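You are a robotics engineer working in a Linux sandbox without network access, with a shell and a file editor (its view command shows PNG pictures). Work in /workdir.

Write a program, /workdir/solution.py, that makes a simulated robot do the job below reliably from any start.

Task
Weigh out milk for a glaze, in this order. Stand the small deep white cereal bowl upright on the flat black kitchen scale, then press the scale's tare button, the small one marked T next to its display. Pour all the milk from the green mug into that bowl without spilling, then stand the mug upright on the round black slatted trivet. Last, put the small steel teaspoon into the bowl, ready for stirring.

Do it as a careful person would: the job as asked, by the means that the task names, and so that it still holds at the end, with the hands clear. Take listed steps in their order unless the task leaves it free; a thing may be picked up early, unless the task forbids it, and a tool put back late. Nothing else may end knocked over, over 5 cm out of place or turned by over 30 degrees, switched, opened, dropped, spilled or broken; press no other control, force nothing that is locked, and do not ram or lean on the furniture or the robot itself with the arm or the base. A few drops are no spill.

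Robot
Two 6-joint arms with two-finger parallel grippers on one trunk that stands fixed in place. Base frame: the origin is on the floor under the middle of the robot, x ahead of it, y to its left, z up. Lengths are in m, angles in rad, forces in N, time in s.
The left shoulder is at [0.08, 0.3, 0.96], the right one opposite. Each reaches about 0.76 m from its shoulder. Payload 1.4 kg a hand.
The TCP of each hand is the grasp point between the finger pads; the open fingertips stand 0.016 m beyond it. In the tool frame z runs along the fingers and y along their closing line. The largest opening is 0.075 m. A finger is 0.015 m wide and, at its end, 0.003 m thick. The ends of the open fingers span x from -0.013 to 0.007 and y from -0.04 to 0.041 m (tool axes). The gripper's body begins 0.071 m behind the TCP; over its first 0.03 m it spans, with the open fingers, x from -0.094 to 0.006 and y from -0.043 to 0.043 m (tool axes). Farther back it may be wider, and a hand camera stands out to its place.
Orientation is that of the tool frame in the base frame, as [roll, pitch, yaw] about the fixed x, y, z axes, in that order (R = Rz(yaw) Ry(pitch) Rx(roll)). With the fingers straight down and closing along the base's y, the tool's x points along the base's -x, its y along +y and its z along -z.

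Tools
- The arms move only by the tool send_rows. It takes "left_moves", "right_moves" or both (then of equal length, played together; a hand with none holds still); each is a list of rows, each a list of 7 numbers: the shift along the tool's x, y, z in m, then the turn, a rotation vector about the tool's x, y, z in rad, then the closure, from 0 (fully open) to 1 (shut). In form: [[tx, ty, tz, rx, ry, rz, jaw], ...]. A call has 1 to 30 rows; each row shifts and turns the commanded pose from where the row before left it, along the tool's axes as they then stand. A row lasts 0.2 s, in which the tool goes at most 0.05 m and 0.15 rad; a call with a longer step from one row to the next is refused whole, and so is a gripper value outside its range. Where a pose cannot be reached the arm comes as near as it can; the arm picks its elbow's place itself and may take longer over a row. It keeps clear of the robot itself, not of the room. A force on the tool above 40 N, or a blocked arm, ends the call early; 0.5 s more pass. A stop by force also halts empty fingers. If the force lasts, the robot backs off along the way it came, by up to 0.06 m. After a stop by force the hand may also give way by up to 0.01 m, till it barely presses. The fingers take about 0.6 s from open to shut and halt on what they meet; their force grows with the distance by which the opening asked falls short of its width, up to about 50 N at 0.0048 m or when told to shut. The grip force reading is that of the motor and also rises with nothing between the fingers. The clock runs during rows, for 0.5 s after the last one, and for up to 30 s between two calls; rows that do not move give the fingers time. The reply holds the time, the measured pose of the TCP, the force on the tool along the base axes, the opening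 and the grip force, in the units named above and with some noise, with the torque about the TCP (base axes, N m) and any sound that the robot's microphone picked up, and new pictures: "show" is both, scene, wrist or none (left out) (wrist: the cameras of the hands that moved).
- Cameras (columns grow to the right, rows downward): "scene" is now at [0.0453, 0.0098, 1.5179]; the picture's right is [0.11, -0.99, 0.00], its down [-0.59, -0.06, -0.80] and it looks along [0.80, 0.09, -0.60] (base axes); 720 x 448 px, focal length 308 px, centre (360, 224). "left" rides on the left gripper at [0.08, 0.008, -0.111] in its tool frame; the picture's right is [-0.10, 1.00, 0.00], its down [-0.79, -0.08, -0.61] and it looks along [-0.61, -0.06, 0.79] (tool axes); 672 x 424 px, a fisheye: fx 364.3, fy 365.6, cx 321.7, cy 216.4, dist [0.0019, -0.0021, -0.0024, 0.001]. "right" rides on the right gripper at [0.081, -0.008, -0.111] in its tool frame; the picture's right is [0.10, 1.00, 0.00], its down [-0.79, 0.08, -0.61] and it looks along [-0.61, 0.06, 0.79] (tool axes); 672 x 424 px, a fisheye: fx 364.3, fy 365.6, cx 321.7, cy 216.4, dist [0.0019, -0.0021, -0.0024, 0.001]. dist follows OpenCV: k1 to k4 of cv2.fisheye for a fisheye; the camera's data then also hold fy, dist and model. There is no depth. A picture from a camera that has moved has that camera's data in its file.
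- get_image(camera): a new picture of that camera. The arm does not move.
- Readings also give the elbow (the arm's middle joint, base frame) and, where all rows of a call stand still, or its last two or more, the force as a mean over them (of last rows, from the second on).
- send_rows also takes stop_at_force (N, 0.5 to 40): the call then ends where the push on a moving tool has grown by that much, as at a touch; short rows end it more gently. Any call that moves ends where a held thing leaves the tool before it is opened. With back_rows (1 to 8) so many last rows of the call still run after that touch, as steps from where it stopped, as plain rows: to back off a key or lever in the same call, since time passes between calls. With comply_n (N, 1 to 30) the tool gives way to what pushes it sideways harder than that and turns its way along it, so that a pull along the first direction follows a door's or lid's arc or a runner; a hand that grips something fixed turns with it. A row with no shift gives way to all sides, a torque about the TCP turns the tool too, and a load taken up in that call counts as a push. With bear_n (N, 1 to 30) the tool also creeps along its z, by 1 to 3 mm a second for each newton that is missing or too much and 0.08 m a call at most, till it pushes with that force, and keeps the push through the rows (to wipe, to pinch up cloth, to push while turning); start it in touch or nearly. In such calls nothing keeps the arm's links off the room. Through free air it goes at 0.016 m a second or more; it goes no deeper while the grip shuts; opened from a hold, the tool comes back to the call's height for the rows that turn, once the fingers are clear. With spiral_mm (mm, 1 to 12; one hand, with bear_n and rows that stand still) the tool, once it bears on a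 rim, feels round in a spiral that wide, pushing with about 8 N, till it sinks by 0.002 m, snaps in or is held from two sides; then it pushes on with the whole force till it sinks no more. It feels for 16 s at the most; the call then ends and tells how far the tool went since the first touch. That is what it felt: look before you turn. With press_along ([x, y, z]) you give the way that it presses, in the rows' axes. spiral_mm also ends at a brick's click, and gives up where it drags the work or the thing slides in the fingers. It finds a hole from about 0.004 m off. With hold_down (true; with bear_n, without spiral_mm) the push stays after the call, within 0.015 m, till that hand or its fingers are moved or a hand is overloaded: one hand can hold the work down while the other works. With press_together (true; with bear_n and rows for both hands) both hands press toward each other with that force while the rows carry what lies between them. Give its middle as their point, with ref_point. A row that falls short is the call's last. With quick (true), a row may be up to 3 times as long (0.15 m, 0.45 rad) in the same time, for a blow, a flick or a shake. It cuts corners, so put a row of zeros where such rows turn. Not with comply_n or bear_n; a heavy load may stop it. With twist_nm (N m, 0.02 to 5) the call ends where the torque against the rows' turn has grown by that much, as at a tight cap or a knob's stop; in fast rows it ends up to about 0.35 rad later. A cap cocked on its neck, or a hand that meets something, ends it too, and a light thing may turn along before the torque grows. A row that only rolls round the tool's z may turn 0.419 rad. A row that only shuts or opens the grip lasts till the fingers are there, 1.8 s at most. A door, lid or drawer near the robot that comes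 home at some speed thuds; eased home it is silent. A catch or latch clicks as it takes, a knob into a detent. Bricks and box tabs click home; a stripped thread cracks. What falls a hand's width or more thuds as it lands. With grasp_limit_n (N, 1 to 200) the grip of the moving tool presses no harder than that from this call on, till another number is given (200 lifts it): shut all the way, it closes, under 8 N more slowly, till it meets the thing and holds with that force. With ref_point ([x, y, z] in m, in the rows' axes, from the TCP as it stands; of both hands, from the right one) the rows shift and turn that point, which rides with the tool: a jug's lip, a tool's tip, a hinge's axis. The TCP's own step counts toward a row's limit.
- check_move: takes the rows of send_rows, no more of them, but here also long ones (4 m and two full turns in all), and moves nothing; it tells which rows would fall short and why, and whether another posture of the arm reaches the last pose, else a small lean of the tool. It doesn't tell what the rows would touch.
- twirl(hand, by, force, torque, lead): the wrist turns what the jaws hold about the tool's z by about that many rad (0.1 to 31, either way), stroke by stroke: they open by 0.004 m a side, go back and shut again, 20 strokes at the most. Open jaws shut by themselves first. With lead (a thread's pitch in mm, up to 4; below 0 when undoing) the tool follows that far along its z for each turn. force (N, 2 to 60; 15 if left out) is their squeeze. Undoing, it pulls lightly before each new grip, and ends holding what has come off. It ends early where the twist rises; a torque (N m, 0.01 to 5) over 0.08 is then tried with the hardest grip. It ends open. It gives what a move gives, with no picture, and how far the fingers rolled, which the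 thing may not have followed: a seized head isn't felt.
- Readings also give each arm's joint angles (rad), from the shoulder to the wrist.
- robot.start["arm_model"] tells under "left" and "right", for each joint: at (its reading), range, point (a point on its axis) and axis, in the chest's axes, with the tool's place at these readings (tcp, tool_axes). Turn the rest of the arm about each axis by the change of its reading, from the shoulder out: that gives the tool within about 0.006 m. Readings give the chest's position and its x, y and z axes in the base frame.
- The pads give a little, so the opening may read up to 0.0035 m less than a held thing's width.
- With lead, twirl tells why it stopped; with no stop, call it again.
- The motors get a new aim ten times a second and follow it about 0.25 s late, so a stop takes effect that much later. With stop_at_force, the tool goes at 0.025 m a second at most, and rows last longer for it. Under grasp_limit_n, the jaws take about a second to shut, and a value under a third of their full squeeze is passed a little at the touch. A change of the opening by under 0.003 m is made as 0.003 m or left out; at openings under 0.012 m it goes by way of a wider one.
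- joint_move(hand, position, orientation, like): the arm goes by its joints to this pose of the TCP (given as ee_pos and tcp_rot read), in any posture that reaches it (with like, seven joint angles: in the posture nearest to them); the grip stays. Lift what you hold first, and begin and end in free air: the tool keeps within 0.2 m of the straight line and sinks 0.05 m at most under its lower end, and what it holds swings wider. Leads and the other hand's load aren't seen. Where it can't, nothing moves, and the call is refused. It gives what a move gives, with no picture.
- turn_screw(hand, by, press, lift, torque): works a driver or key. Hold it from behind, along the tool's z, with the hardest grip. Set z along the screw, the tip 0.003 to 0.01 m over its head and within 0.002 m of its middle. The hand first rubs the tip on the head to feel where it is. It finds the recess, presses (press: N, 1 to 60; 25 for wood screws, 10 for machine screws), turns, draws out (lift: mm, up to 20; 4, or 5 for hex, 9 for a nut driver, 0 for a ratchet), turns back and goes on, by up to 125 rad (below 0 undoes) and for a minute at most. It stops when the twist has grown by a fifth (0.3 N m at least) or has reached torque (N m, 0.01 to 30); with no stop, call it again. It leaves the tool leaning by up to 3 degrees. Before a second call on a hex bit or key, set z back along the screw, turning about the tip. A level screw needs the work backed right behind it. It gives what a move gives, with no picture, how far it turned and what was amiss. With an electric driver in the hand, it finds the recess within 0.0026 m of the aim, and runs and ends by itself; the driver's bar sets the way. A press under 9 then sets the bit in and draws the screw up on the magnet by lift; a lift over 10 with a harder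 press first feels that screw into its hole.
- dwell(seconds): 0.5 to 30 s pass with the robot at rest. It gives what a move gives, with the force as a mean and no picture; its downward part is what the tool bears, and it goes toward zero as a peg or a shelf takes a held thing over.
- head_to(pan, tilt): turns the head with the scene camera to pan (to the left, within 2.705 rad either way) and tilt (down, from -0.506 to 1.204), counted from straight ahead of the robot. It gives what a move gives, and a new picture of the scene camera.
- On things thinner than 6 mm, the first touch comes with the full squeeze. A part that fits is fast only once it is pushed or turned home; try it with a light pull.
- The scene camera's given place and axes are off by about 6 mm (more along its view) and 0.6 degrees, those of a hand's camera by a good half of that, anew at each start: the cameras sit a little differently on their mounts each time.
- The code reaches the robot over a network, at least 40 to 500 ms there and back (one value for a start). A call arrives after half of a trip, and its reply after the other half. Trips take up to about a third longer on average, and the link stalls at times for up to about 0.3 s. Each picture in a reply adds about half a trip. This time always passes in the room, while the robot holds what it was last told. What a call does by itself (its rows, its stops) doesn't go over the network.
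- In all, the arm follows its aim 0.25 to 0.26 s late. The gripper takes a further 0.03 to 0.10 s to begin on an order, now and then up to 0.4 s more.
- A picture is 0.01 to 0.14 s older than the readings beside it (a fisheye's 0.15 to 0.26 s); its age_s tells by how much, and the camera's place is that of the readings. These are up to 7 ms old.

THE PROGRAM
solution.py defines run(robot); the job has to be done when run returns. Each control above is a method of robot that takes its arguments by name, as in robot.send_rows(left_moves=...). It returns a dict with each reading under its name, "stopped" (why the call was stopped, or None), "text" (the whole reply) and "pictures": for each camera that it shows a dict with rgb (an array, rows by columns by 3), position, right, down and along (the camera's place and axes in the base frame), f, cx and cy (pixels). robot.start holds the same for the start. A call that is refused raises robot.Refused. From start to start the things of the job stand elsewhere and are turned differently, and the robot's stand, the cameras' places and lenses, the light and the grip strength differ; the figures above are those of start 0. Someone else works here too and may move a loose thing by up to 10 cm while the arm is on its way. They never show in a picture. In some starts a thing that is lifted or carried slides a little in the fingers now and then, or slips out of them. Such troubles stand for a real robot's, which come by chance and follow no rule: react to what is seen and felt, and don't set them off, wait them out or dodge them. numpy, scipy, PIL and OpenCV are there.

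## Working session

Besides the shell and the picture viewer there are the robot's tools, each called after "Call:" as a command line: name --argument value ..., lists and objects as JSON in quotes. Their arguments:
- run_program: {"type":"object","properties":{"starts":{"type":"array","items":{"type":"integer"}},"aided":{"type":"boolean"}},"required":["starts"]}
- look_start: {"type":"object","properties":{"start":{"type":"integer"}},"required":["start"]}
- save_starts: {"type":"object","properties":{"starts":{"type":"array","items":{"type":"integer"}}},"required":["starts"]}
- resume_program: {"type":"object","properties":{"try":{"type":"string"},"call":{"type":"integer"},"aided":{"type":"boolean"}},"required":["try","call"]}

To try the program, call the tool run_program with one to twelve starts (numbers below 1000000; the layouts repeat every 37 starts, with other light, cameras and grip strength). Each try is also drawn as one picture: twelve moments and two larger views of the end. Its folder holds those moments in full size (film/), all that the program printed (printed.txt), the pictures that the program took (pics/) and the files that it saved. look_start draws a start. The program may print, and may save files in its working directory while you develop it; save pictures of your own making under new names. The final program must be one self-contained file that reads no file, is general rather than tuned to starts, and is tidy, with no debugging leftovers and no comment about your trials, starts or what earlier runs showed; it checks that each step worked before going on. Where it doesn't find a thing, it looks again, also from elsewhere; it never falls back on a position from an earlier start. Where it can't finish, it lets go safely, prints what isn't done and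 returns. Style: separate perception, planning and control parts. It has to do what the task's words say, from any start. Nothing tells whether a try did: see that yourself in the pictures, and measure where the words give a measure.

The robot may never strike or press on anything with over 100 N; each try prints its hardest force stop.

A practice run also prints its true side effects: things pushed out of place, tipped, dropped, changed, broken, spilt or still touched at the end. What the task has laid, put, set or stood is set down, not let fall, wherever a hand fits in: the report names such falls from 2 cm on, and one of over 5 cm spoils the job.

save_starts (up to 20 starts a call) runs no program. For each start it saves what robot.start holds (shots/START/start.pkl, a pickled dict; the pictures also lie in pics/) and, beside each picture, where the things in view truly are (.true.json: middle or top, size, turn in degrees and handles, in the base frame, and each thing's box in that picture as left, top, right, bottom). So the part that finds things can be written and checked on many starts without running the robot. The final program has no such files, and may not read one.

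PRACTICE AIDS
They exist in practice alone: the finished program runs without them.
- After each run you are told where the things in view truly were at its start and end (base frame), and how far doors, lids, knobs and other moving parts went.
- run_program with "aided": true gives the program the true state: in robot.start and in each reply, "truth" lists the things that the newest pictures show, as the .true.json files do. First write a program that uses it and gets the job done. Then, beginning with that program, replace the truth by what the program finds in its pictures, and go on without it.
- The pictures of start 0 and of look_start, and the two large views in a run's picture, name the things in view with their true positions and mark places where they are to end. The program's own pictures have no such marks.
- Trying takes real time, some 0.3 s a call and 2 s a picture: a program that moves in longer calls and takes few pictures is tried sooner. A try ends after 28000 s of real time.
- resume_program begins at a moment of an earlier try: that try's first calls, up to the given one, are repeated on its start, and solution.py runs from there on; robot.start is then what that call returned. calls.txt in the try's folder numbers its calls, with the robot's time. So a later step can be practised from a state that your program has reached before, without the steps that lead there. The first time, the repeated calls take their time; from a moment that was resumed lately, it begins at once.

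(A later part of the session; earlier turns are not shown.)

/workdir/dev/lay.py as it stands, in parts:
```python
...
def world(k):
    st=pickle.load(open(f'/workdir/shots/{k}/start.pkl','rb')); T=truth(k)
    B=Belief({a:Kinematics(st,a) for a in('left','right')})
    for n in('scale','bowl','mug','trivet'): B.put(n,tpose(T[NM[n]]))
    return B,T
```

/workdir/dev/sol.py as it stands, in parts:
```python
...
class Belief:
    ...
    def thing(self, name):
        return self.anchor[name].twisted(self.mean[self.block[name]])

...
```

```bash
cd /workdir; cat dev/x.py dev/harn.py dev/lay.py dev/mk.sh dev/pourtest.py
```

```text
from harn import *
import os
def rim_pinch(axis, radius, height, flare, around, lean, depth, wall=0.004):
    out=heading(around); down=-np.sin(flare)*out-np.cos(flare)*UP
    along=np.sign(lean)*np.cross(UP,out); lean=abs(lean)
    z=np.cos(lean)*down+np.sin(lean)*along; x=np.sin(lean)*down-np.cos(lean)*along
    R=np.column_stack([x,np.cross(z,x),z])
    chord=depth*np.tan(lean)+0.015*np.cos(lean)
    inner=np.sqrt((radius-wall)**2-(chord/2)**2)
    corner=axis+height*UP+(radius+inner)/2*out+depth*down+(depth*np.tan(lean)-chord/2)*along
    return Pose(corner-R@[0.003,0,0.017],R)
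class X:
    def __init__(s,robot):
        s.robot=robot; s.link=Link(robot); s.B=Belief({a:Kinematics(robot.start,a) for a in('left','right')}); s.arms={a:Arm(a,s.link,s.B) for a in s.B.kinematics}
        s.names=['scale','bowl','mug','trivet']
    def begin(s):
        for arm in s.arms.values():
            arm.swing(arm.plan.parking()); arm.sync()
        pic=s.B.take(s.link.call('head_to',pan=0.05,tilt=0.78),'scene')
        for n in s.names: print(n,s.B.locate(pic,n,(.42,.95,-.55,.65),step=.012 if n=='scale' else .008))
    def look(s,a,names=None,fingers=True,tag=''):
        arm=s.arms[a]; B=s.B; names=s.names if names is None else names
        pic=B.take(s.link.call('get_image',camera=a),a)
        if fingers: B.fit_fingers(pic)
        before=arm.pose; sp=B.fit_hand(pic,names); d=before.twist_to(arm.pose)
        print('look',len(s.robot.log)-1,tag,'innov',dg(d[:3]),mm(d[3:]),{k[0]:v and round(float(v),2) for k,v in sp.items()})
        cv2.imwrite(f'o{len(s.robot.log)-1:03d}.png',overlay(B,pic,s.names+['fingers'])); return pic
    def view(s,a,n,pi,sw,ro):
        arm=s.arms[a]; v=arm.plan.viewpoint(s.B.thing(n).p,rad(pi),rad(sw),rad(ro))
        arm.swing(v); return s.look(a)
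    def tr(s,n,tag='',cam='scene'):
        s.link.call('get_image',camera=cam); t=s.robot.truth[NM[n]]
        print('  T',len(s.robot.log)-1,tag,t['centre'],'yaw',t['yaw'],'tilt',t['tilt'],t['foot_top_z'],{k:v for k,v in t.items() if k not in('name','centre','size','yaw','tilt','foot_top_z','handles')})
    def st(s,a,tag=''):
        arm=s.arms[a]; q=read_joints(s.link.reply,a)
        print('  S',tag,'p',mm(arm.pose.p),'lag',mm(arm.pose.p-arm.aimed.p),'q-cmd',dg(q-arm.kinematics.solve(arm.command)[0]),'open',mm(arm.opening),arm.reading('finger_force'),'F',arm.reading('wrist_force'))
    def dump(s,tag):
        r=s.robot; s.robot=s.link.robot=None
        pickle.dump((s,r.truth),open(f'/workdir/ck/{tag}.pkl','wb')); s.robot=s.link.robot=r; print('CHECKPOINT',tag,len(r.log)-1)
def resume(robot,tag):
    s,t=pickle.load(open(f'/workdir/ck/{tag}.pkl','rb')); s.robot=s.link.robot=robot; robot.truth={**t,**robot.truth}; return s
def bowl_plan(s):
    B=s.B; arm=s.arms['left']; P=arm.plan; K=arm.kinematics; bowl=B.thing('bowl'); scale=B.thing('scale'); b=K.bearing(bowl.p)
    best=None
    for lean in (1,-1,15,-15,30,-30,40,-40,50,-50,58,-58):
        for th in (0,20,35,50,65):
            around=b+np.pi-np.sign(lean)*rad(th)*-1
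            g=rim_pinch(bowl.p,BOWL_R,BOWL_H,rad(18),around,rad(lean),0.027)
            for off in (0,0.01,0.02,0.03):
                p=scale@np.array([0,0.012,SCALE_H]); p=p-off*heading(K.bearing(p))
                put=upright(p,bowl.yaw+K.bearing(p)-b)@bowl.inverse()@g
                cost=abs(lean)+0.1*th+800*off
                if best and cost>=best[0]: continue
                if all(P.reaches(x,0.006) for x in (g,put,put.shifted(0.015*UP))) and P.clearance(g,.03,['bowl'])>.01: best=(cost,lean,th,off,g,put)
    return best
def lift(s,a,weight,at,h=0.03):
    arm=s.arms[a]; arm.weight_at=arm.aimed.inverse()@at; p=arm.aimed
    arm.line(p,weight=weight); s.st(a,'ramp')
    arm.line(p.shifted(h*UP),speed=0.03); s.st(a,'up')
    for _ in range(2):
        w=arm.weigh(); print('   weight',round(w,2)); arm.line(arm.aimed,weight=w); s.st(a,'weighed')
def put_down(s,a,goal,opening):
    arm=s.arms[a]
    arm.line(goal.shifted(0.008*UP),speed=0.04); s.st(a,'over'); print('   weight',round(arm.weigh(),2))
    arm.line(goal.shifted(-0.003*UP),speed=0.015); s.st(a,'touch')
    arm.line(arm.aimed,weight=0); s.st(a,'unloaded'); arm.grip(opening); s.st(a,'open')
def do_bowl(s):
    a='left'; B=s.B; arm=s.arms[a]
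    s.view(a,'scale',60,0,0); s.view(a,'bowl',65,-15,-50)
    c,lean,th,off,g,put=bowl_plan(s); print('bowl plan',lean,th,off); rel=g.p-B.thing('bowl').p
    G=lambda:Pose(B.thing('bowl').p+rel,g.R)
    arm.grip(0.036,200); pre=lambda:G().shifted(-0.04*g.R[:,2]+0.015*UP)
    arm.swing(arm.plan.pulled_in(pre().shifted(0.03*UP))); arm.line(pre()); arm.settle(pre(),0.003,2); s.look(a)
    arm.line(G(),speed=0.04); arm.settle(G(),0.002,2); s.st(a); s.look(a); s.tr('bowl','pre')
    arm.grip(0); s.st(a,'grip'); s.tr('bowl','grip')
    lift(s,a,3.0,B.thing('bowl').p+0.03*UP,0.04); s.tr('bowl','lifted'); s.look(a,['scale'],False)
    arm.line(put.shifted(0.022*UP)); s.st(a,'carried'); s.tr('bowl','carried')
    put_down(s,a,put,0.036); s.tr('bowl','put')
    arm.line(arm.aimed.shifted(-0.04*arm.aimed.R[:,2]+0.02*UP)); arm.swing(arm.plan.parking())
    B.forget('bowl'); pic=B.take(s.link.call('get_image',camera='scene'),'scene'); p=B.thing('scale').p
    print(B.locate(pic,'bowl',(p[0]-.08,p[0]+.08,p[1]-.08,p[1]+.08),TABLE_Z+SCALE_H),mm(B.thing('bowl').p)); s.tr('bowl','end')
def pour_pose(s,a,held,d,tau,inset,short=0.0,margin=0.01):
    """held: upright mug pose orientation R0 and in-hand pose"""
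    R0,in_hand=held; B=s.B; bowl=B.thing('bowl'); P=s.arms[a].plan
    Q=turn(np.cross(UP,d)*tau); R=Q@R0
    lip_local=R0.T@(MUG_R*d+MUG_H*UP)
    rim=bowl@circle(BOWL_R,BOWL_H,90); last=None
    for h in np.arange(0.12,0.004,-0.002):
        lip=bowl.p+UP*(BOWL_H+h)-(BOWL_R-inset)*d
        mug=Pose(lip-R@lip_local,R); x,y,z=(mug.inverse()@rim).T
        gap=np.maximum(np.maximum(np.hypot(x,y)-MUG_R,z-MUG_H),-z).min()
        tool=mug@in_hand.inverse()
        if gap<margin or P.clearance(tool,0.012,['mug','handle'])<margin: break
        last=tool,h
    return last
def do_pour(s,a,mug0,dyaw=90,top=110,step=8,rate=0.12):
    B=s.B; arm=s.arms[a]; in_hand=s.in_hand; bowl=B.thing('bowl'); K=arm.kinematics
    R0=upright(bowl.p,mug0.yaw+K.bearing(bowl.p)-0.12-K.bearing(mug0.p)).R; d=heading(K.bearing(bowl.p)-0.06+rad(dyaw))
    def at(t): return pour_pose(s,a,(R0,in_hand),d,rad(t),np.interp(t,[0,25,55,110],[-0.02,0.018,0.035,0.045]))
    for t in range(0,top+1,10):
        p,h=at(t); q,sl=arm.plan.joints(p); print('   plan',t,mm(h),mm(sl),dg(q),dg(K.room(q)))
    arm.line(at(0)[0],speed=0.05); t=0
    while t<top:
        t2=min(top,t+(25 if t<25 else step)); A,Bp=at(t)[0],at(t2)[0]
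        arm.follow(lambda u:A.toward(Bp,u),0.04,rate,weight=arm.weigh()); t=t2
        e=arm.pose@in_hand@np.array([0,0,MUG_H])-Bp@in_hand@np.array([0,0,MUG_H])
        print('  tilt',t,'err',mm(e),'w',round(arm.weigh(),2),'open',mm(arm.opening),end=''); s.tr('mug','')
        if t in(41,57,73,89,top): s.link.call('get_image',camera=a)
    arm.wait(3); s.tr('mug','waited')
    for t2 in (80,50,25,0): arm.line(at(t2)[0],speed=0.06,turn_rate=0.4)
    s.tr('mug','back'); print(arm.weigh())
import pickle,cv2,numpy as np,inspect
from sol import *
NM={'scale':'kitchen scale','bowl':'cereal bowl','mug':'mug','trivet':'trivet','spoon':'teaspoon'}
def tpose(t):
    a=rad(t['yaw']); c=np.array([*t['centre'][:2],t['foot_top_z'][0]])
    return upright(c-(0.019*heading(a) if t['name']=='mug' else 0),a)
def pack(r):
    r=dict(r); r['pictures']={c:{**p,'rgb':cv2.imencode('.png',p['rgb'])[1]} for c,p in r.get('pictures',{}).items()}; return r
def unpack(r):
    r=dict(r); r['pictures']={c:{**p,'rgb':cv2.imdecode(p['rgb'],1)} for c,p in r.get('pictures',{}).items()}; return r
class Rec:
    def __init__(s,robot): s._r=robot; s.start=robot.start; s.Refused=robot.Refused; s.log=[('start',{},pack(robot.start))]; s.truth={t['name']:t for t in robot.start.get('truth',[])}
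    def __getattr__(s,n):
        def f(**k):
            r=getattr(s._r,n)(**k); s.log.append((n,k,pack(r))); s.truth.update({t['name']:t for t in r.get('truth') or []})
            for l in r['text'].split('\n'):
                if not l.startswith(('t:','left_','right_','chest','head','left joints','right joints')) and n!='get_image': print(f'    #{len(s.log)-1}>',l[:200])
            return r
        return f
    def save(s): pickle.dump(s.log,open('log.pkl','wb'))
def load(run): return [(n,k,unpack(r)) for n,k,r in pickle.load(open(f'/workdir/runs/{run}/log.pkl','rb'))]
def overlay(B,pic,names):
    im=cv2.resize(pic.reply['pictures'][pic.source]['rgb'][...,::-1],None,fx=1,fy=1).copy(); im[pic.free<.5]//=2
    for n in names:
        if n=='fingers' or B.knows(n):
            for o,P in B.curves(pic,n):
                for u in o.seen(pic.camera,P)[0]: cv2.circle(im,tuple(np.round(np.clip(u,-1e4,1e4)).astype(int).tolist()),1,(0,0,255),-1)
    return im
def mm(v): return (np.asarray(v)*1000).round(1)
def dg(v): return np.degrees(v).round(1)
from x import *
import json
def truth(k):
    d=json.load(open(f'/workdir/shots/{k}/pics/000_scene.true.json'))['things']; return {t['name']:t for t in d}
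def world(k):
    st=pickle.load(open(f'/workdir/shots/{k}/start.pkl','rb')); T=truth(k)
    B=Belief({a:Kinematics(st,a) for a in('left','right')})
    for n in('scale','bowl','mug','trivet'): B.put(n,tpose(T[NM[n]]))
    return B,T
#!/bin/bash
cd /workdir; cat src/[a-z]_*.py > dev/sol.py
from lay import *
def pour_pose(P,bowl,in_hand,lip,psi,tau,short,margin=0.018,full=True):
    d=heading(psi); R=turn(np.cross(UP,d)*tau)@turn(UP*(psi-lip))
    back=np.interp(tau,rad([0,20,40,70,115]),[0.105,0.07,0.045,0.035,0.015])
    at=bowl.p+BOWL_H*UP-back*d-short*heading(P.kinematics.bearing(bowl.p))
    mug=Pose(at-R@(MUG_R*heading(lip)+MUG_H*UP),R); tool=mug@in_hand.inverse()
    hs=np.arange(0.02,0.12,0.003); rim=bowl@circle(BOWL_R,BOWL_H,60)
    x,y,z=np.moveaxis(mug.inverse()@(rim-hs[:,None,None]*UP),-1,0)
    gap=np.maximum(np.hypot(x,y)-MUG_R,np.maximum(z-MUG_H,-z)).min(1)
    sp=hand_spheres(0.013); g2=(distance_to('bowl',bowl,tool@sp[:,:3]+hs[:,None,None]*UP)-sp[:,3]).min(1)
    bad=np.flatnonzero((gap<margin)|(g2<margin-0.006)); h=hs[min(bad[-1]+1,len(hs)-1)] if len(bad) else hs[0]
    return tool.shifted(h*UP),h
def best(P,bowl,in_hand,top):
    b=P.kinematics.bearing(bowl.p); side=azimuth(in_hand.inverse().R[:,2])+np.pi/2; out=[]
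    for short in(0,.01,.02,.03):
        for dl in(-20,-10,0,10,20,30):
            res=[]
            for tau in(45,top):
                c=[]
                for psi in range(40,141,10):
                    p,h=pour_pose(P,bowl,in_hand,side+rad(dl),b+rad(psi),rad(tau),short); q,sl=P.kinematics.solve(p)
                    c.append((min(sl,P.kinematics.room(q)*0.15,.02)-1e-5*abs(psi-90),psi,round(h,3)))
                res.append(max(c))
            out.append((round(min(r[0] for r in res),3),short,dl,[(round(r[0],3),)+r[1:] for r in res]))
    return [max([o for o in out if o[1]==s]) for s in(0,.01,.02,.03)]
B,T=world(0); P=Planner('right',B); m=upright([0,0,0])
H={'h30':tool_at(np.array([-0.064,0,0.066]),0,rad(30)),'h20':tool_at(np.array([-0.064,0,0.066]),0,rad(20)),'rim57':rim_pinch(m.p,MUG_R,MUG_H,0,-rad(90),rad(57),.022),'rim62':rim_pinch(m.p,MUG_R,MUG_H,0,-rad(90),rad(62),.02)}
for n,g in H.items():
    for r in(.70,.75,.78):
        bowl=upright(P.kinematics.base*[1,1,0]+r*heading(.6)+UP*.898)
        o=best(P,bowl,g.inverse()@m,115); print(n,r,[float(x[0]) for x in o],[(x[2],[tuple(map(float,y)) for y in x[3]]) for x in o[2:3]])
print(sorted(round(w[0].kinematics['right'].distance(w[0].thing('scale')@np.array([0,.012,0])),3) for w in map(world,range(37))))
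print(dg(P.kinematics.limits))
```

View /workdir/start0/pics/000_scene.png

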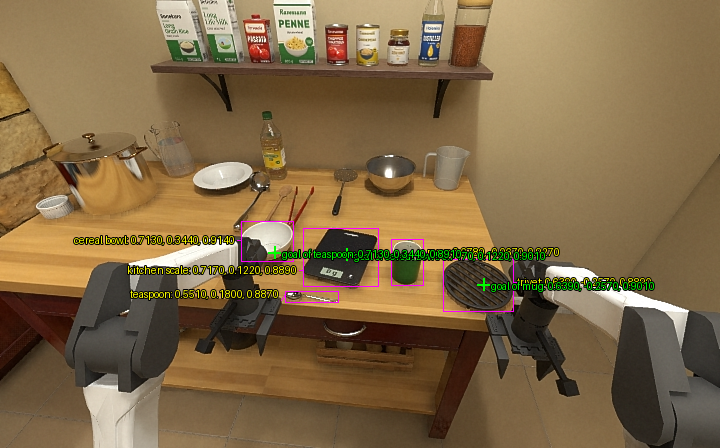

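```bash
cd /workdir; cat shots/0/pics/000_scene.true.json | head -c 2500; echo; ls runs; ls runs/013_start7 runs/013_start7/pics | head -60; cat solution.py; cat dev/t_sp0.py dev/spoonshape.py dev/mont.py
```

```text
{"time_s": 0.0, "things": [{"name": "cereal bowl", "centre": [0.713, 0.344, 0.914], "size": [0.15, 0.148, 0.068], "yaw": -99.0, "tilt": 0, "foot_top_z": [0.88, 0.948], "box": [241, 221, 293, 261]}, {"name": "kitchen scale", "centre": [0.717, 0.122, 0.889], "size": [0.17, 0.22, 0.018], "yaw": -102.0, "tilt": 0, "foot_top_z": [0.88, 0.898], "box": [303, 228, 378, 286]}, {"name": "kitchen scale tare button", "centre": [0.622, 0.086, 0.899], "handles": [[0.622, 0.086, 0.901]], "moves": "slides", "axis": [0.0, 0.0, -1.0], "now": -0.0, "shut_open": [0.0, 0.002]}, {"name": "mug", "centre": [0.678, -0.067, 0.927], "size": [0.116, 0.078, 0.095], "yaw": -10.0, "tilt": 0, "foot_top_z": [0.88, 0.975], "handles": [[0.73, -0.076, 0.935]], "box": [391, 239, 423, 285]}, {"name": "trivet", "centre": [0.639, -0.257, 0.889], "size": [0.18, 0.18, 0.018], "yaw": 43.0, "tilt": 0, "foot_top_z": [0.88, 0.898], "box": [443, 259, 513, 311]}, {"name": "teaspoon", "centre": [0.551, 0.18, 0.887], "size": [0.14, 0.029, 0.014], "yaw": 90.0, "tilt": 0, "foot_top_z": [0.88, 0.894], "handles": [[0.551, 0.161, 0.887]], "box": [285, 291, 338, 302]}]}
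003_start4
004_start4
005_start4
006_start14
006_start7
007_start14
008_start14
009_start14
009_start7
010_start7
011_start14
012_start14
013_start7
runs/013_start7:
calls.txt
film
film.png
log.pkl
o004.png
o007.png
o010.png
o016.png
o022.png
o028.png
o033.png
o037.png
o041.png
o045.png
o049.png
pics
printed.txt
solution.py

runs/013_start7/pics:
054_right.json
054_right.png
059_left.json
059_left.png
063_left.json
063_left.png
066_left.json
066_left.png
070_left.json
070_left.png
073_left.json
073_left.png
077_left.json
077_left.png
081_left.json
081_left.png
085_left.json
085_left.png
089_left.json
089_left.png
095_left.json
095_left.png
100_left.json
100_left.png
105_left.json
105_left.png
110_left.json
110_left.png
114_left.json
114_left.png
import sys
sys.path.insert(0,'/workdir/dev')
from x import *
def run(robot):
    robot=Rec(robot)
    try:
        s=resume(robot,'b7'); B=s.B; a='left'; arm=s.arms[a]; K=arm.kinematics
        s.arms['right'].swing(s.arms['right'].plan.parking())
        arm.grip(0,200); s.view(a,'scale',60,0,-60)
        tip=np.array([-0.004,-0.003,0.017])
        def P(h): 
            p=B.thing('scale')@BUTTON; return tool_at(p+h*UP,K.bearing(p),rad(50),rad(-80),point=tip)
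        print(arm.plan.joints(P(0)),arm.plan.clearance(P(0),0,['scale']))
        arm.swing(P(0.08)); arm.line(P(0.03)); s.look(a); arm.line(P(0.012),speed=.03); arm.settle(P(0.012),.002,2); s.look(a)
        arm.weight_at=tip
        for F in (1.5,3,6):
            arm.line(P(-0.003),speed=0.02); s.st(a,'touch'); arm.line(arm.aimed,weight=-F); s.st(a,'press'); s.link.call('get_image',camera=a); print(robot.truth['kitchen scale tare button']['now'])
            arm.line(arm.aimed,weight=0); arm.line(P(0.02),speed=.03); s.st(a,'up'); s.look(a)
        arm.line(P(0.09)); arm.grip(0.075)
        t=robot.truth['teaspoon']; c=np.array([*t['centre'][:2],TABLE_Z]); print(t)
        for pi,sw,ro,d in ((85,0,70,0.03),(80,0,-100,0.03),(48,0,0,0.02),(52,25,0,0.02),(52,-25,0,0.02)):
            v=tool_at(c,K.bearing(c)+rad(sw),rad(pi),rad(ro),point=(0,0,d+0.03)); print(arm.plan.reaches(v),arm.plan.clearance(v,.075))
            arm.swing(v.shifted(0.05*UP)); arm.line(v); s.look(a); arm.line(v.shifted(0.05*UP))
        s.dump('t7')
    finally: robot.save()
from lay import *
ims=[]
for k in range(0,40,1):
    st=pickle.load(open(f'/workdir/shots/{k}/start.pkl','rb')); T=truth(k)
    if 'teaspoon' not in T: continue
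    pic=Picture(st,'scene'); S=tpose(T['teaspoon']); u=np.arange(-.1,.1,.001); v=np.arange(.04,-.04,-.001)
    P=np.stack([*np.meshgrid(u,v),np.full((len(v),len(u)),.006)],-1); px=pic.camera.project(S@P)
    im=sample(np.ascontiguousarray(st['pictures']['scene']['rgb'][...,::-1]),px); g=sample(pic.maps['grey'],px)
    g=np.clip((g-np.median(g))*250+60,0,255).astype(np.uint8); im=im.copy(); cv2.putText(im,str(k),(2,12),0,.4,(255,255,255))
    ims.append(np.vstack([im,cv2.cvtColor(g,cv2.COLOR_GRAY2BGR)]))
print(len(ims)); ims=ims[:35]
cv2.imwrite('/tmp/m.png',np.vstack([np.hstack(ims[i:i+7]) for i in range(0,35,7)]))
from x import *
s,t=pickle.load(open('/workdir/ck/t7.pkl','rb')); B=s.B; L=load('013_start7')
T=t['teaspoon']; off=B.thing('scale').p-tpose(t['kitchen scale']).p; print(off)
S=upright(np.array([*T['centre'][:2],TABLE_Z])+off,rad(T['yaw'])); rows=[]
last=None
for i,(n,k,r) in enumerate(L):
    if 't' in r: last=r
    if i in(33,37,41,45,49):
        pic=Picture({**last,**r},'left'); B.last_joints={}; cam=B.camera(pic)[0]; rgb=r['pictures']['left']['rgb'][...,::-1]
        u=np.arange(-.085,.085,.000125)
        if i<40: v=np.arange(.022,-.022,-.000125); P=np.stack([*np.meshgrid(u,v),np.full((len(v),len(u)),.006)],-1)
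        else: v=np.arange(.022,-.006,-.000125); a,b=np.meshgrid(u,v); P=np.stack([a,0*a,b],-1)
        im=sample(np.ascontiguousarray(rgb),cam.project(S@P)).copy()
        for x in range(-80,81,10): cv2.line(im,(int((x+85)*8),0),(int((x+85)*8),12),(255,0,0)); cv2.putText(im,str(x),(int((x+85)*8),22),0,.4,(255,0,0))
        for y in(0,5,10,15): im[int((22-y)*8),::6]=(0,0,255) if y==0 else (255,255,0)
        rows.append(im)
cv2.imwrite('/tmp/m.png',np.vstack(rows))
import sys,cv2,numpy as np
def mont(files,out,cols=2,scale=1,crop=None):
    ims=[cv2.imread(f) for f in files]
    if crop: ims=[i[crop[1]:crop[3],crop[0]:crop[2]] for i in ims]
    ims=[cv2.resize(i,None,fx=scale,fy=scale,interpolation=cv2.INTER_CUBIC if scale>1 else cv2.INTER_AREA) for i in ims]
    h=max(i.shape[0] for i in ims);w=max(i.shape[1] for i in ims)
    rows=(len(ims)+cols-1)//cols
    M=np.zeros((rows*h,cols*w,3),np.uint8)
    for k,i in enumerate(ims):
        i=i.copy(); cv2.putText(i,'/'.join(files[k].split('/')[-3:]).replace('pics/','').replace('.png',''),(3,12),0,0.45,(0,255,255),1)
        M[k//cols*h:k//cols*h+i.shape[0],k%cols*w:k%cols*w+i.shape[1]]=i
    cv2.imwrite(out,M)
if __name__=='__main__':
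    mont(sys.argv[4:],sys.argv[1],int(sys.argv[2]),float(sys.argv[3]))
```

```bash
cd /workdir; python dev/mont.py /tmp/m.png 3 0.8 runs/013_start7/pics/{059,063,066,073,095,100,105,110,114}_left.png; python - <<'E'
import sys; sys.path.insert(0,'/workdir/dev')
from lay import *
for k in range(37):
    B,T=world(k); KL=B.kinematics['left']; KR=B.kinematics['right']
    s=T.get('teaspoon')
    f=lambda n:'%s(%.2f,%.2f)'%(n[0],*B.thing(n).p[:2])
    print(k,f('bowl'),f('scale'),int(np.degrees(B.thing('scale').yaw)),f('mug'),int(np.degrees(B.thing('mug').yaw)),f('trivet'),s and (s['centre'][:2],s['yaw']))
E
```

```text
0 b(0.71,0.34) s(0.72,0.12) -102 m(0.66,-0.06) -9 t(0.64,-0.26) ([0.551, 0.18], 90.0)
1 b(0.68,0.34) s(0.70,0.08) -96 m(0.60,-0.09) 15 t(0.63,-0.27) ([0.56, 0.261], 99.0)
2 b(0.67,0.33) s(0.68,0.05) -89 m(0.80,-0.15) -28 t(0.61,-0.32) ([0.54, 0.13], 90.0)
3 b(0.69,0.28) s(0.61,0.04) -89 m(0.74,-0.16) -113 t(0.55,-0.28) ([0.538, 0.241], -69.0)
4 b(0.62,0.33) s(0.68,0.05) -89 m(0.75,-0.14) -89 t(0.58,-0.26) ([0.507, 0.055], -109.0)
5 b(0.62,0.39) s(0.68,0.12) -92 m(0.76,-0.04) 178 t(0.58,-0.24) ([0.523, 0.107], -77.0)
6 b(0.65,0.39) s(0.70,0.15) -89 m(0.68,-0.01) -74 t(0.63,-0.22) ([0.555, 0.22], 95.0)
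7 b(0.69,0.35) s(0.68,0.14) -89 m(0.66,-0.02) -158 t(0.71,-0.23) ([0.523, 0.307], -115.0)
8 b(0.70,0.31) s(0.69,0.10) -97 m(0.73,-0.07) 6 t(0.57,-0.20) ([0.514, 0.201], 90.0)
9 b(0.68,0.40) s(0.68,0.13) -89 m(0.73,-0.06) 178 t(0.57,-0.24) ([0.54, 0.208], 90.0)
10 b(0.57,0.38) s(0.64,0.10) -89 m(0.75,-0.14) -153 t(0.55,-0.22) ([0.498, 0.18], 90.0)
11 b(0.68,0.37) s(0.68,0.18) -89 m(0.72,0.00) 87 t(0.66,-0.15) ([0.511, 0.314], -108.0)
12 b(0.70,0.23) s(0.68,0.01) -89 m(0.65,-0.15) 13 t(0.58,-0.31) ([0.535, 0.197], -68.0)
13 b(0.65,0.26) s(0.68,0.06) -89 m(0.53,-0.10) 12 t(0.60,-0.27) ([0.527, 0.148], 77.0)
14 b(0.63,0.37) s(0.67,0.14) -95 m(0.71,-0.11) 12 t(0.55,-0.23) ([0.491, 0.18], 90.0)
15 b(0.59,0.37) s(0.67,0.11) -111 m(0.69,-0.08) 4 t(0.60,-0.26) ([0.49, 0.18], 90.0)
16 b(0.65,0.35) s(0.70,0.10) -103 m(0.72,-0.09) 2 t(0.56,-0.27) ([0.511, 0.245], -72.0)
17 b(0.68,0.40) s(0.68,0.19) -89 m(0.60,0.03) 1 t(0.74,-0.15) ([0.554, 0.403], -92.0)
18 b(0.68,0.31) s(0.71,0.10) -84 m(0.73,-0.09) 29 t(0.62,-0.28) ([0.551, 0.124], 76.0)
19 b(0.66,0.36) s(0.68,0.13) -89 m(0.80,-0.09) 92 t(0.66,-0.26) ([0.521, 0.236], -97.0)
20 b(0.66,0.41) s(0.68,0.15) -89 m(0.72,0.01) -178 t(0.57,-0.22) ([0.503, 0.239], -98.0)
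21 b(0.63,0.45) s(0.70,0.15) -98 m(0.70,-0.02) 5 t(0.69,-0.23) ([0.545, 0.207], 89.0)
22 b(0.60,0.35) s(0.64,0.05) -89 m(0.65,-0.12) 10 t(0.63,-0.28) ([0.496, 0.13], 90.0)
23 b(0.64,0.36) s(0.68,0.12) -89 m(0.65,-0.03) 13 t(0.60,-0.21) ([0.504, 0.108], 94.0)
24 b(0.68,0.28) s(0.68,0.03) -89 m(0.62,-0.14) 174 t(0.68,-0.36) ([0.506, 0.116], -75.0)
25 b(0.70,0.33) s(0.68,0.11) -89 m(0.58,-0.07) 99 t(0.63,-0.23) ([0.529, 0.155], -82.0)
26 b(0.62,0.38) s(0.65,0.10) -89 m(0.78,-0.12) -84 t(0.56,-0.26) ([0.509, 0.18], 90.0)
27 b(0.62,0.38) s(0.66,0.13) -99 m(0.72,-0.06) 175 t(0.61,-0.24) ([0.493, 0.18], 90.0)
28 b(0.63,0.36) s(0.70,0.08) -86 m(0.55,-0.09) 165 t(0.57,-0.27) ([0.551, 0.139], 93.0)
29 b(0.67,0.38) s(0.70,0.14) -89 m(0.73,-0.06) -176 t(0.68,-0.25) ([0.552, 0.18], 90.0)
30 b(0.67,0.44) s(0.71,0.15) -84 m(0.75,-0.01) -123 t(0.59,-0.25) ([0.495, 0.209], 86.0)
31 b(0.57,0.38) s(0.63,0.10) -89 m(0.70,-0.13) -95 t(0.55,-0.23) ([0.493, 0.18], 90.0)
32 b(0.66,0.40) s(0.71,0.14) -82 m(0.60,-0.03) -104 t(0.63,-0.27) ([0.556, 0.215], -87.0)
33 b(0.67,0.40) s(0.70,0.10) -89 m(0.63,-0.05) 2 t(0.66,-0.24) ([0.559, 0.18], 90.0)
34 b(0.69,0.40) s(0.70,0.10) -89 m(0.79,-0.10) 12 t(0.61,-0.20) ([0.556, 0.18], 90.0)
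35 b(0.70,0.36) s(0.70,0.14) -106 m(0.67,-0.04) 180 t(0.63,-0.22) ([0.512, 0.268], -69.0)
36 b(0.74,0.22) s(0.73,-0.01) -89 m(0.81,-0.23) 9 t(0.65,-0.34) ([0.611, 0.185], -93.0)
```

View /tmp/m.png

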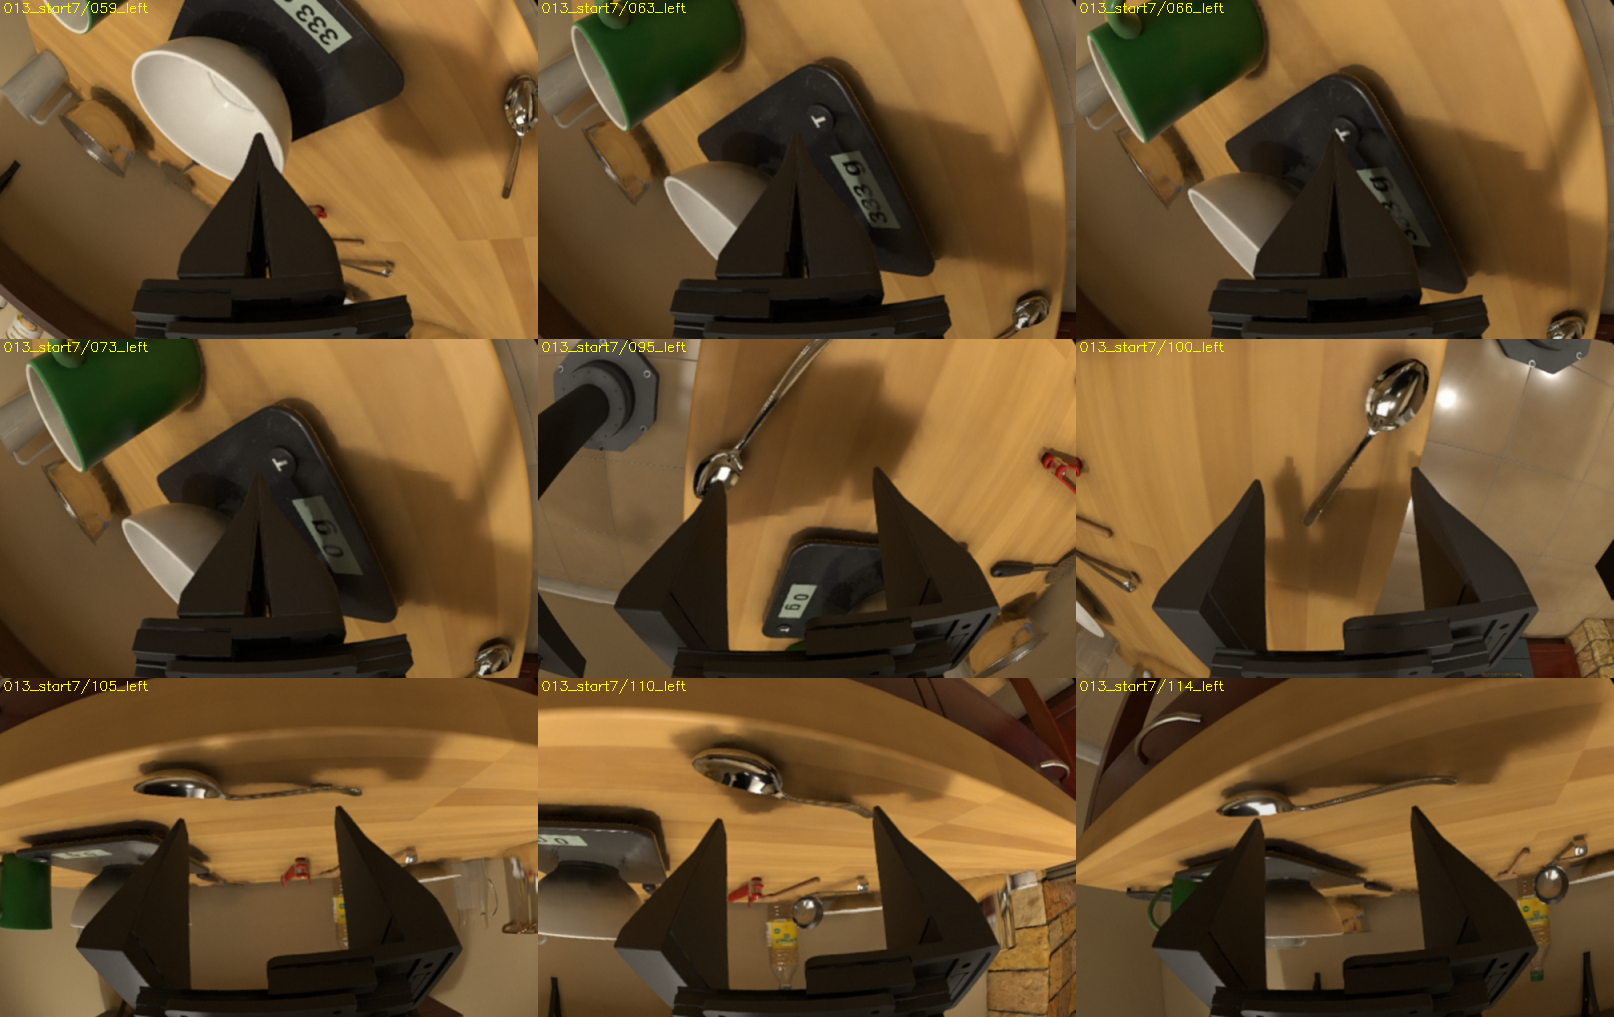

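```bash
cd /workdir; ls runs/010_start7/pics/*.png runs/009_start7/pics/*.png runs/011_start14/pics/*.png runs/012_start14/pics/*.png | sed 's/runs.//; s/pics.//' | tr '\n' ' '; cat runs/012_start14/solution.py; cat runs/010_start7/solution.py
```

```text
009_start7/000_left.png 009_start7/000_right.png 009_start7/000_scene.png 009_start7/006_scene.png 009_start7/009_left.png 009_start7/011_left.png 009_start7/018_left.png 009_start7/021_left.png 009_start7/022_scene.png 009_start7/024_scene.png 009_start7/030_scene.png 009_start7/031_left.png 009_start7/033_scene.png 009_start7/039_scene.png 009_start7/043_scene.png 009_start7/044_scene.png 009_start7/046_right.png 009_start7/049_right.png 009_start7/051_right.png 010_start7/053_right.png 010_start7/058_right.png 010_start7/060_right.png 010_start7/061_scene.png 010_start7/063_scene.png 010_start7/069_scene.png 010_start7/070_right.png 010_start7/074_scene.png 010_start7/076_scene.png 010_start7/078_scene.png 010_start7/079_right.png 010_start7/081_scene.png 010_start7/083_scene.png 010_start7/084_right.png 010_start7/086_scene.png 010_start7/088_scene.png 010_start7/089_right.png 010_start7/091_scene.png 010_start7/093_scene.png 010_start7/094_right.png 010_start7/096_scene.png 010_start7/098_scene.png 010_start7/100_scene.png 010_start7/101_right.png 010_start7/103_scene.png 010_start7/109_scene.png 011_start14/016_right.png 011_start14/021_right.png 011_start14/023_right.png 011_start14/028_scene.png 011_start14/030_scene.png 011_start14/034_scene.png 011_start14/037_scene.png 011_start14/039_scene.png 011_start14/040_right.png 011_start14/042_right.png 011_start14/047_right.png 011_start14/052_scene.png 011_start14/054_scene.png 011_start14/057_scene.png 011_start14/060_scene.png 011_start14/062_scene.png 011_start14/063_right.png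 011_start14/065_right.png 011_start14/068_right.png 011_start14/072_scene.png 011_start14/074_scene.png 011_start14/077_scene.png 011_start14/080_scene.png 011_start14/082_scene.png 011_start14/083_right.png 011_start14/085_right.png 011_start14/089_right.png 011_start14/093_scene.png 011_start14/095_scene.png 011_start14/098_scene.png 011_start14/101_scene.png 011_start14/103_scene.png 011_start14/104_right.png 011_start14/108_right.png 011_start14/113_right.png 011_start14/117_scene.png 011_start14/119_scene.png 011_start14/122_scene.png 011_start14/125_scene.png 011_start14/127_scene.png 011_start14/128_right.png 012_start14/016_right.png 012_start14/021_right.png 012_start14/023_right.png 012_start14/028_scene.png 012_start14/030_scene.png 012_start14/033_scene.png 012_start14/036_scene.png 012_start14/038_scene.png 012_start14/039_right.png 012_start14/042_right.png 012_start14/047_right.png 012_start14/052_scene.png 012_start14/054_scene.png 012_start14/059_scene.png 012_start14/061_scene.png 012_start14/062_right.png 012_start14/064_right.png 012_start14/067_right.png 012_start14/071_scene.png 012_start14/073_scene.png 012_start14/076_scene.png 012_start14/079_scene.png 012_start14/081_scene.png 012_start14/082_right.png 012_start14/084_right.png 012_start14/086_right.png 012_start14/089_scene.png 012_start14/091_scene.png 012_start14/097_scene.png 012_start14/099_scene.png 012_start14/100_right.png 012_start14/102_right.png 012_start14/104_right.png 012_start14/107_scene.png 012_start14/109_scene.png 012_start14/112_scene.png 012_start14/115_scene.png 012_start14/117_scene.png 012_start14/118_right.png import sys
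sys.path.insert(0,'/workdir/dev')
from x import *
def run(robot):
    robot=Rec(robot)
    try:
        s=resume(robot,'s14'); B=s.B; arm=s.arms['right']; a='right'; K=arm.kinematics
        off=B.thing('mug').p-tpose(robot.truth['mug']).p
        for trial,(d,F,sw,dr) in enumerate(((0.015,40,20,-0.03),(0.018,40,-15,0.03),(0.013,40,20,-0.03),(0.016,25,-15,0.03),(0.015,40,20,-0.03))):
            b=K.bearing(B.thing('mug').p)+(rad(-12) if sw>0 else rad(12))
            def chord(back=0.0):
                return tool_at(B.thing('mug').p+UP*0.078-(d+back)*heading(b),b,rad(22),point=(-0.004,0,0.017))
            arm.line(chord(0.04)); arm.settle(chord(0.04),0.003,2); s.look(a)
            arm.line(chord(0.008),speed=0.03); arm.settle(chord(0.008),0.002,2); s.look(a)
            arm.line(chord(),speed=0.015); arm.settle(chord(),0.001,2); s.tr('mug','pre'); print('   tip before axis',mm((B.thing('mug').p-arm.pose@np.array([-0.004,0,0.017]))@heading(b)))
            arm.grip(0.060,F); s.st(a,f'grip {d}'); s.tr('mug','grip')
            m=B.thing('mug'); inh=arm.pose.inverse()@m; arm.weight_at=arm.aimed.inverse()@(m.p+0.04*UP)
            p=arm.aimed; r=arm.line(arm.aimed,weight=2.5)
            goal=Pose(m.p+dr*heading(K.bearing(m.p)),turn(UP*rad(sw))@m.R)
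            if not r and arm.opening>.063: arm.follow(lambda u:m.toward(goal,u)@m.inverse()@p,0.03,0.25); s.st(a,'moved'); s.tr('mug','moved')
            arm.grip(0.075) if r else None
            arm.line(arm.aimed,weight=0); arm.grip(0.075); s.tr('mug','released')
            arm.line(arm.aimed.shifted(-0.04*heading(azimuth(arm.aimed.R[:,2]))+0.005*UP),speed=0.03); s.tr('mug','end')
            B.put('mug',upright(tpose(robot.truth['mug']).p*[1,1,0]+off+TABLE_Z*UP),[1e-4,1e-4,.2,.006,.006,2e-4]);  s.look(a)
    finally: robot.save()
import sys
sys.path.insert(0,'/workdir/dev')
from x import *
def run(robot):
    robot=Rec(robot)
    try:
        s=resume(robot,'b7'); B=s.B; a='right'; arm=s.arms[a]
        yaw=rad(robot.truth['mug']['yaw'])
        M=lambda:upright(B.thing('mug').p,yaw)
        G=lambda:tool_at(M()@np.array([0.064,0,0.066]),yaw+np.pi,rad(30))
        pre=lambda:G().shifted(-0.045*G().R[:,2])
        arm.grip(0.045,200); arm.swing(pre().shifted(0.02*UP)); arm.line(pre()); arm.settle(pre(),0.003,2); s.look(a)
        arm.line(G(),speed=0.04); arm.settle(G(),0.002,2); s.st(a); s.look(a); s.tr('mug','pre')
        arm.grip(0); s.st(a,'grip'); s.tr('mug','grip'); s.in_hand=arm.pose.inverse()@M(); m0=M()
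        lift(s,a,4.0,M().p+0.04*UP,0.03); s.tr('mug','lifted'); s.look(a,['scale','bowl'],False); s.m0=m0; s.dump('h7')
        do_pour(s,a,m0)
    finally: robot.save()
```

```bash
cd /workdir; python dev/mont.py /tmp/m.png 3 0.75 runs/009_start7/pics/031_left.png runs/009_start7/pics/033_scene.png runs/010_start7/pics/{058,070,079,089,101}_right.png runs/010_start7/pics/088_scene.png runs/012_start14/pics/023_right.png; grep -n "#" runs/011_start14/printed.txt | head -8
```

```text
7:    #13> stopped in row 8 (right hand): the held thing left the tool; the commanded pose is now the measured one
19:    #35> stopped in row 1 (right hand): the held thing left the tool; the commanded pose is now the measured one
31:    #54> stopped in row 3 (right hand): the held thing left the tool; the commanded pose is now the measured one
43:    #73> stopped in row 8 (right hand): the held thing left the tool; the commanded pose is now the measured one
```

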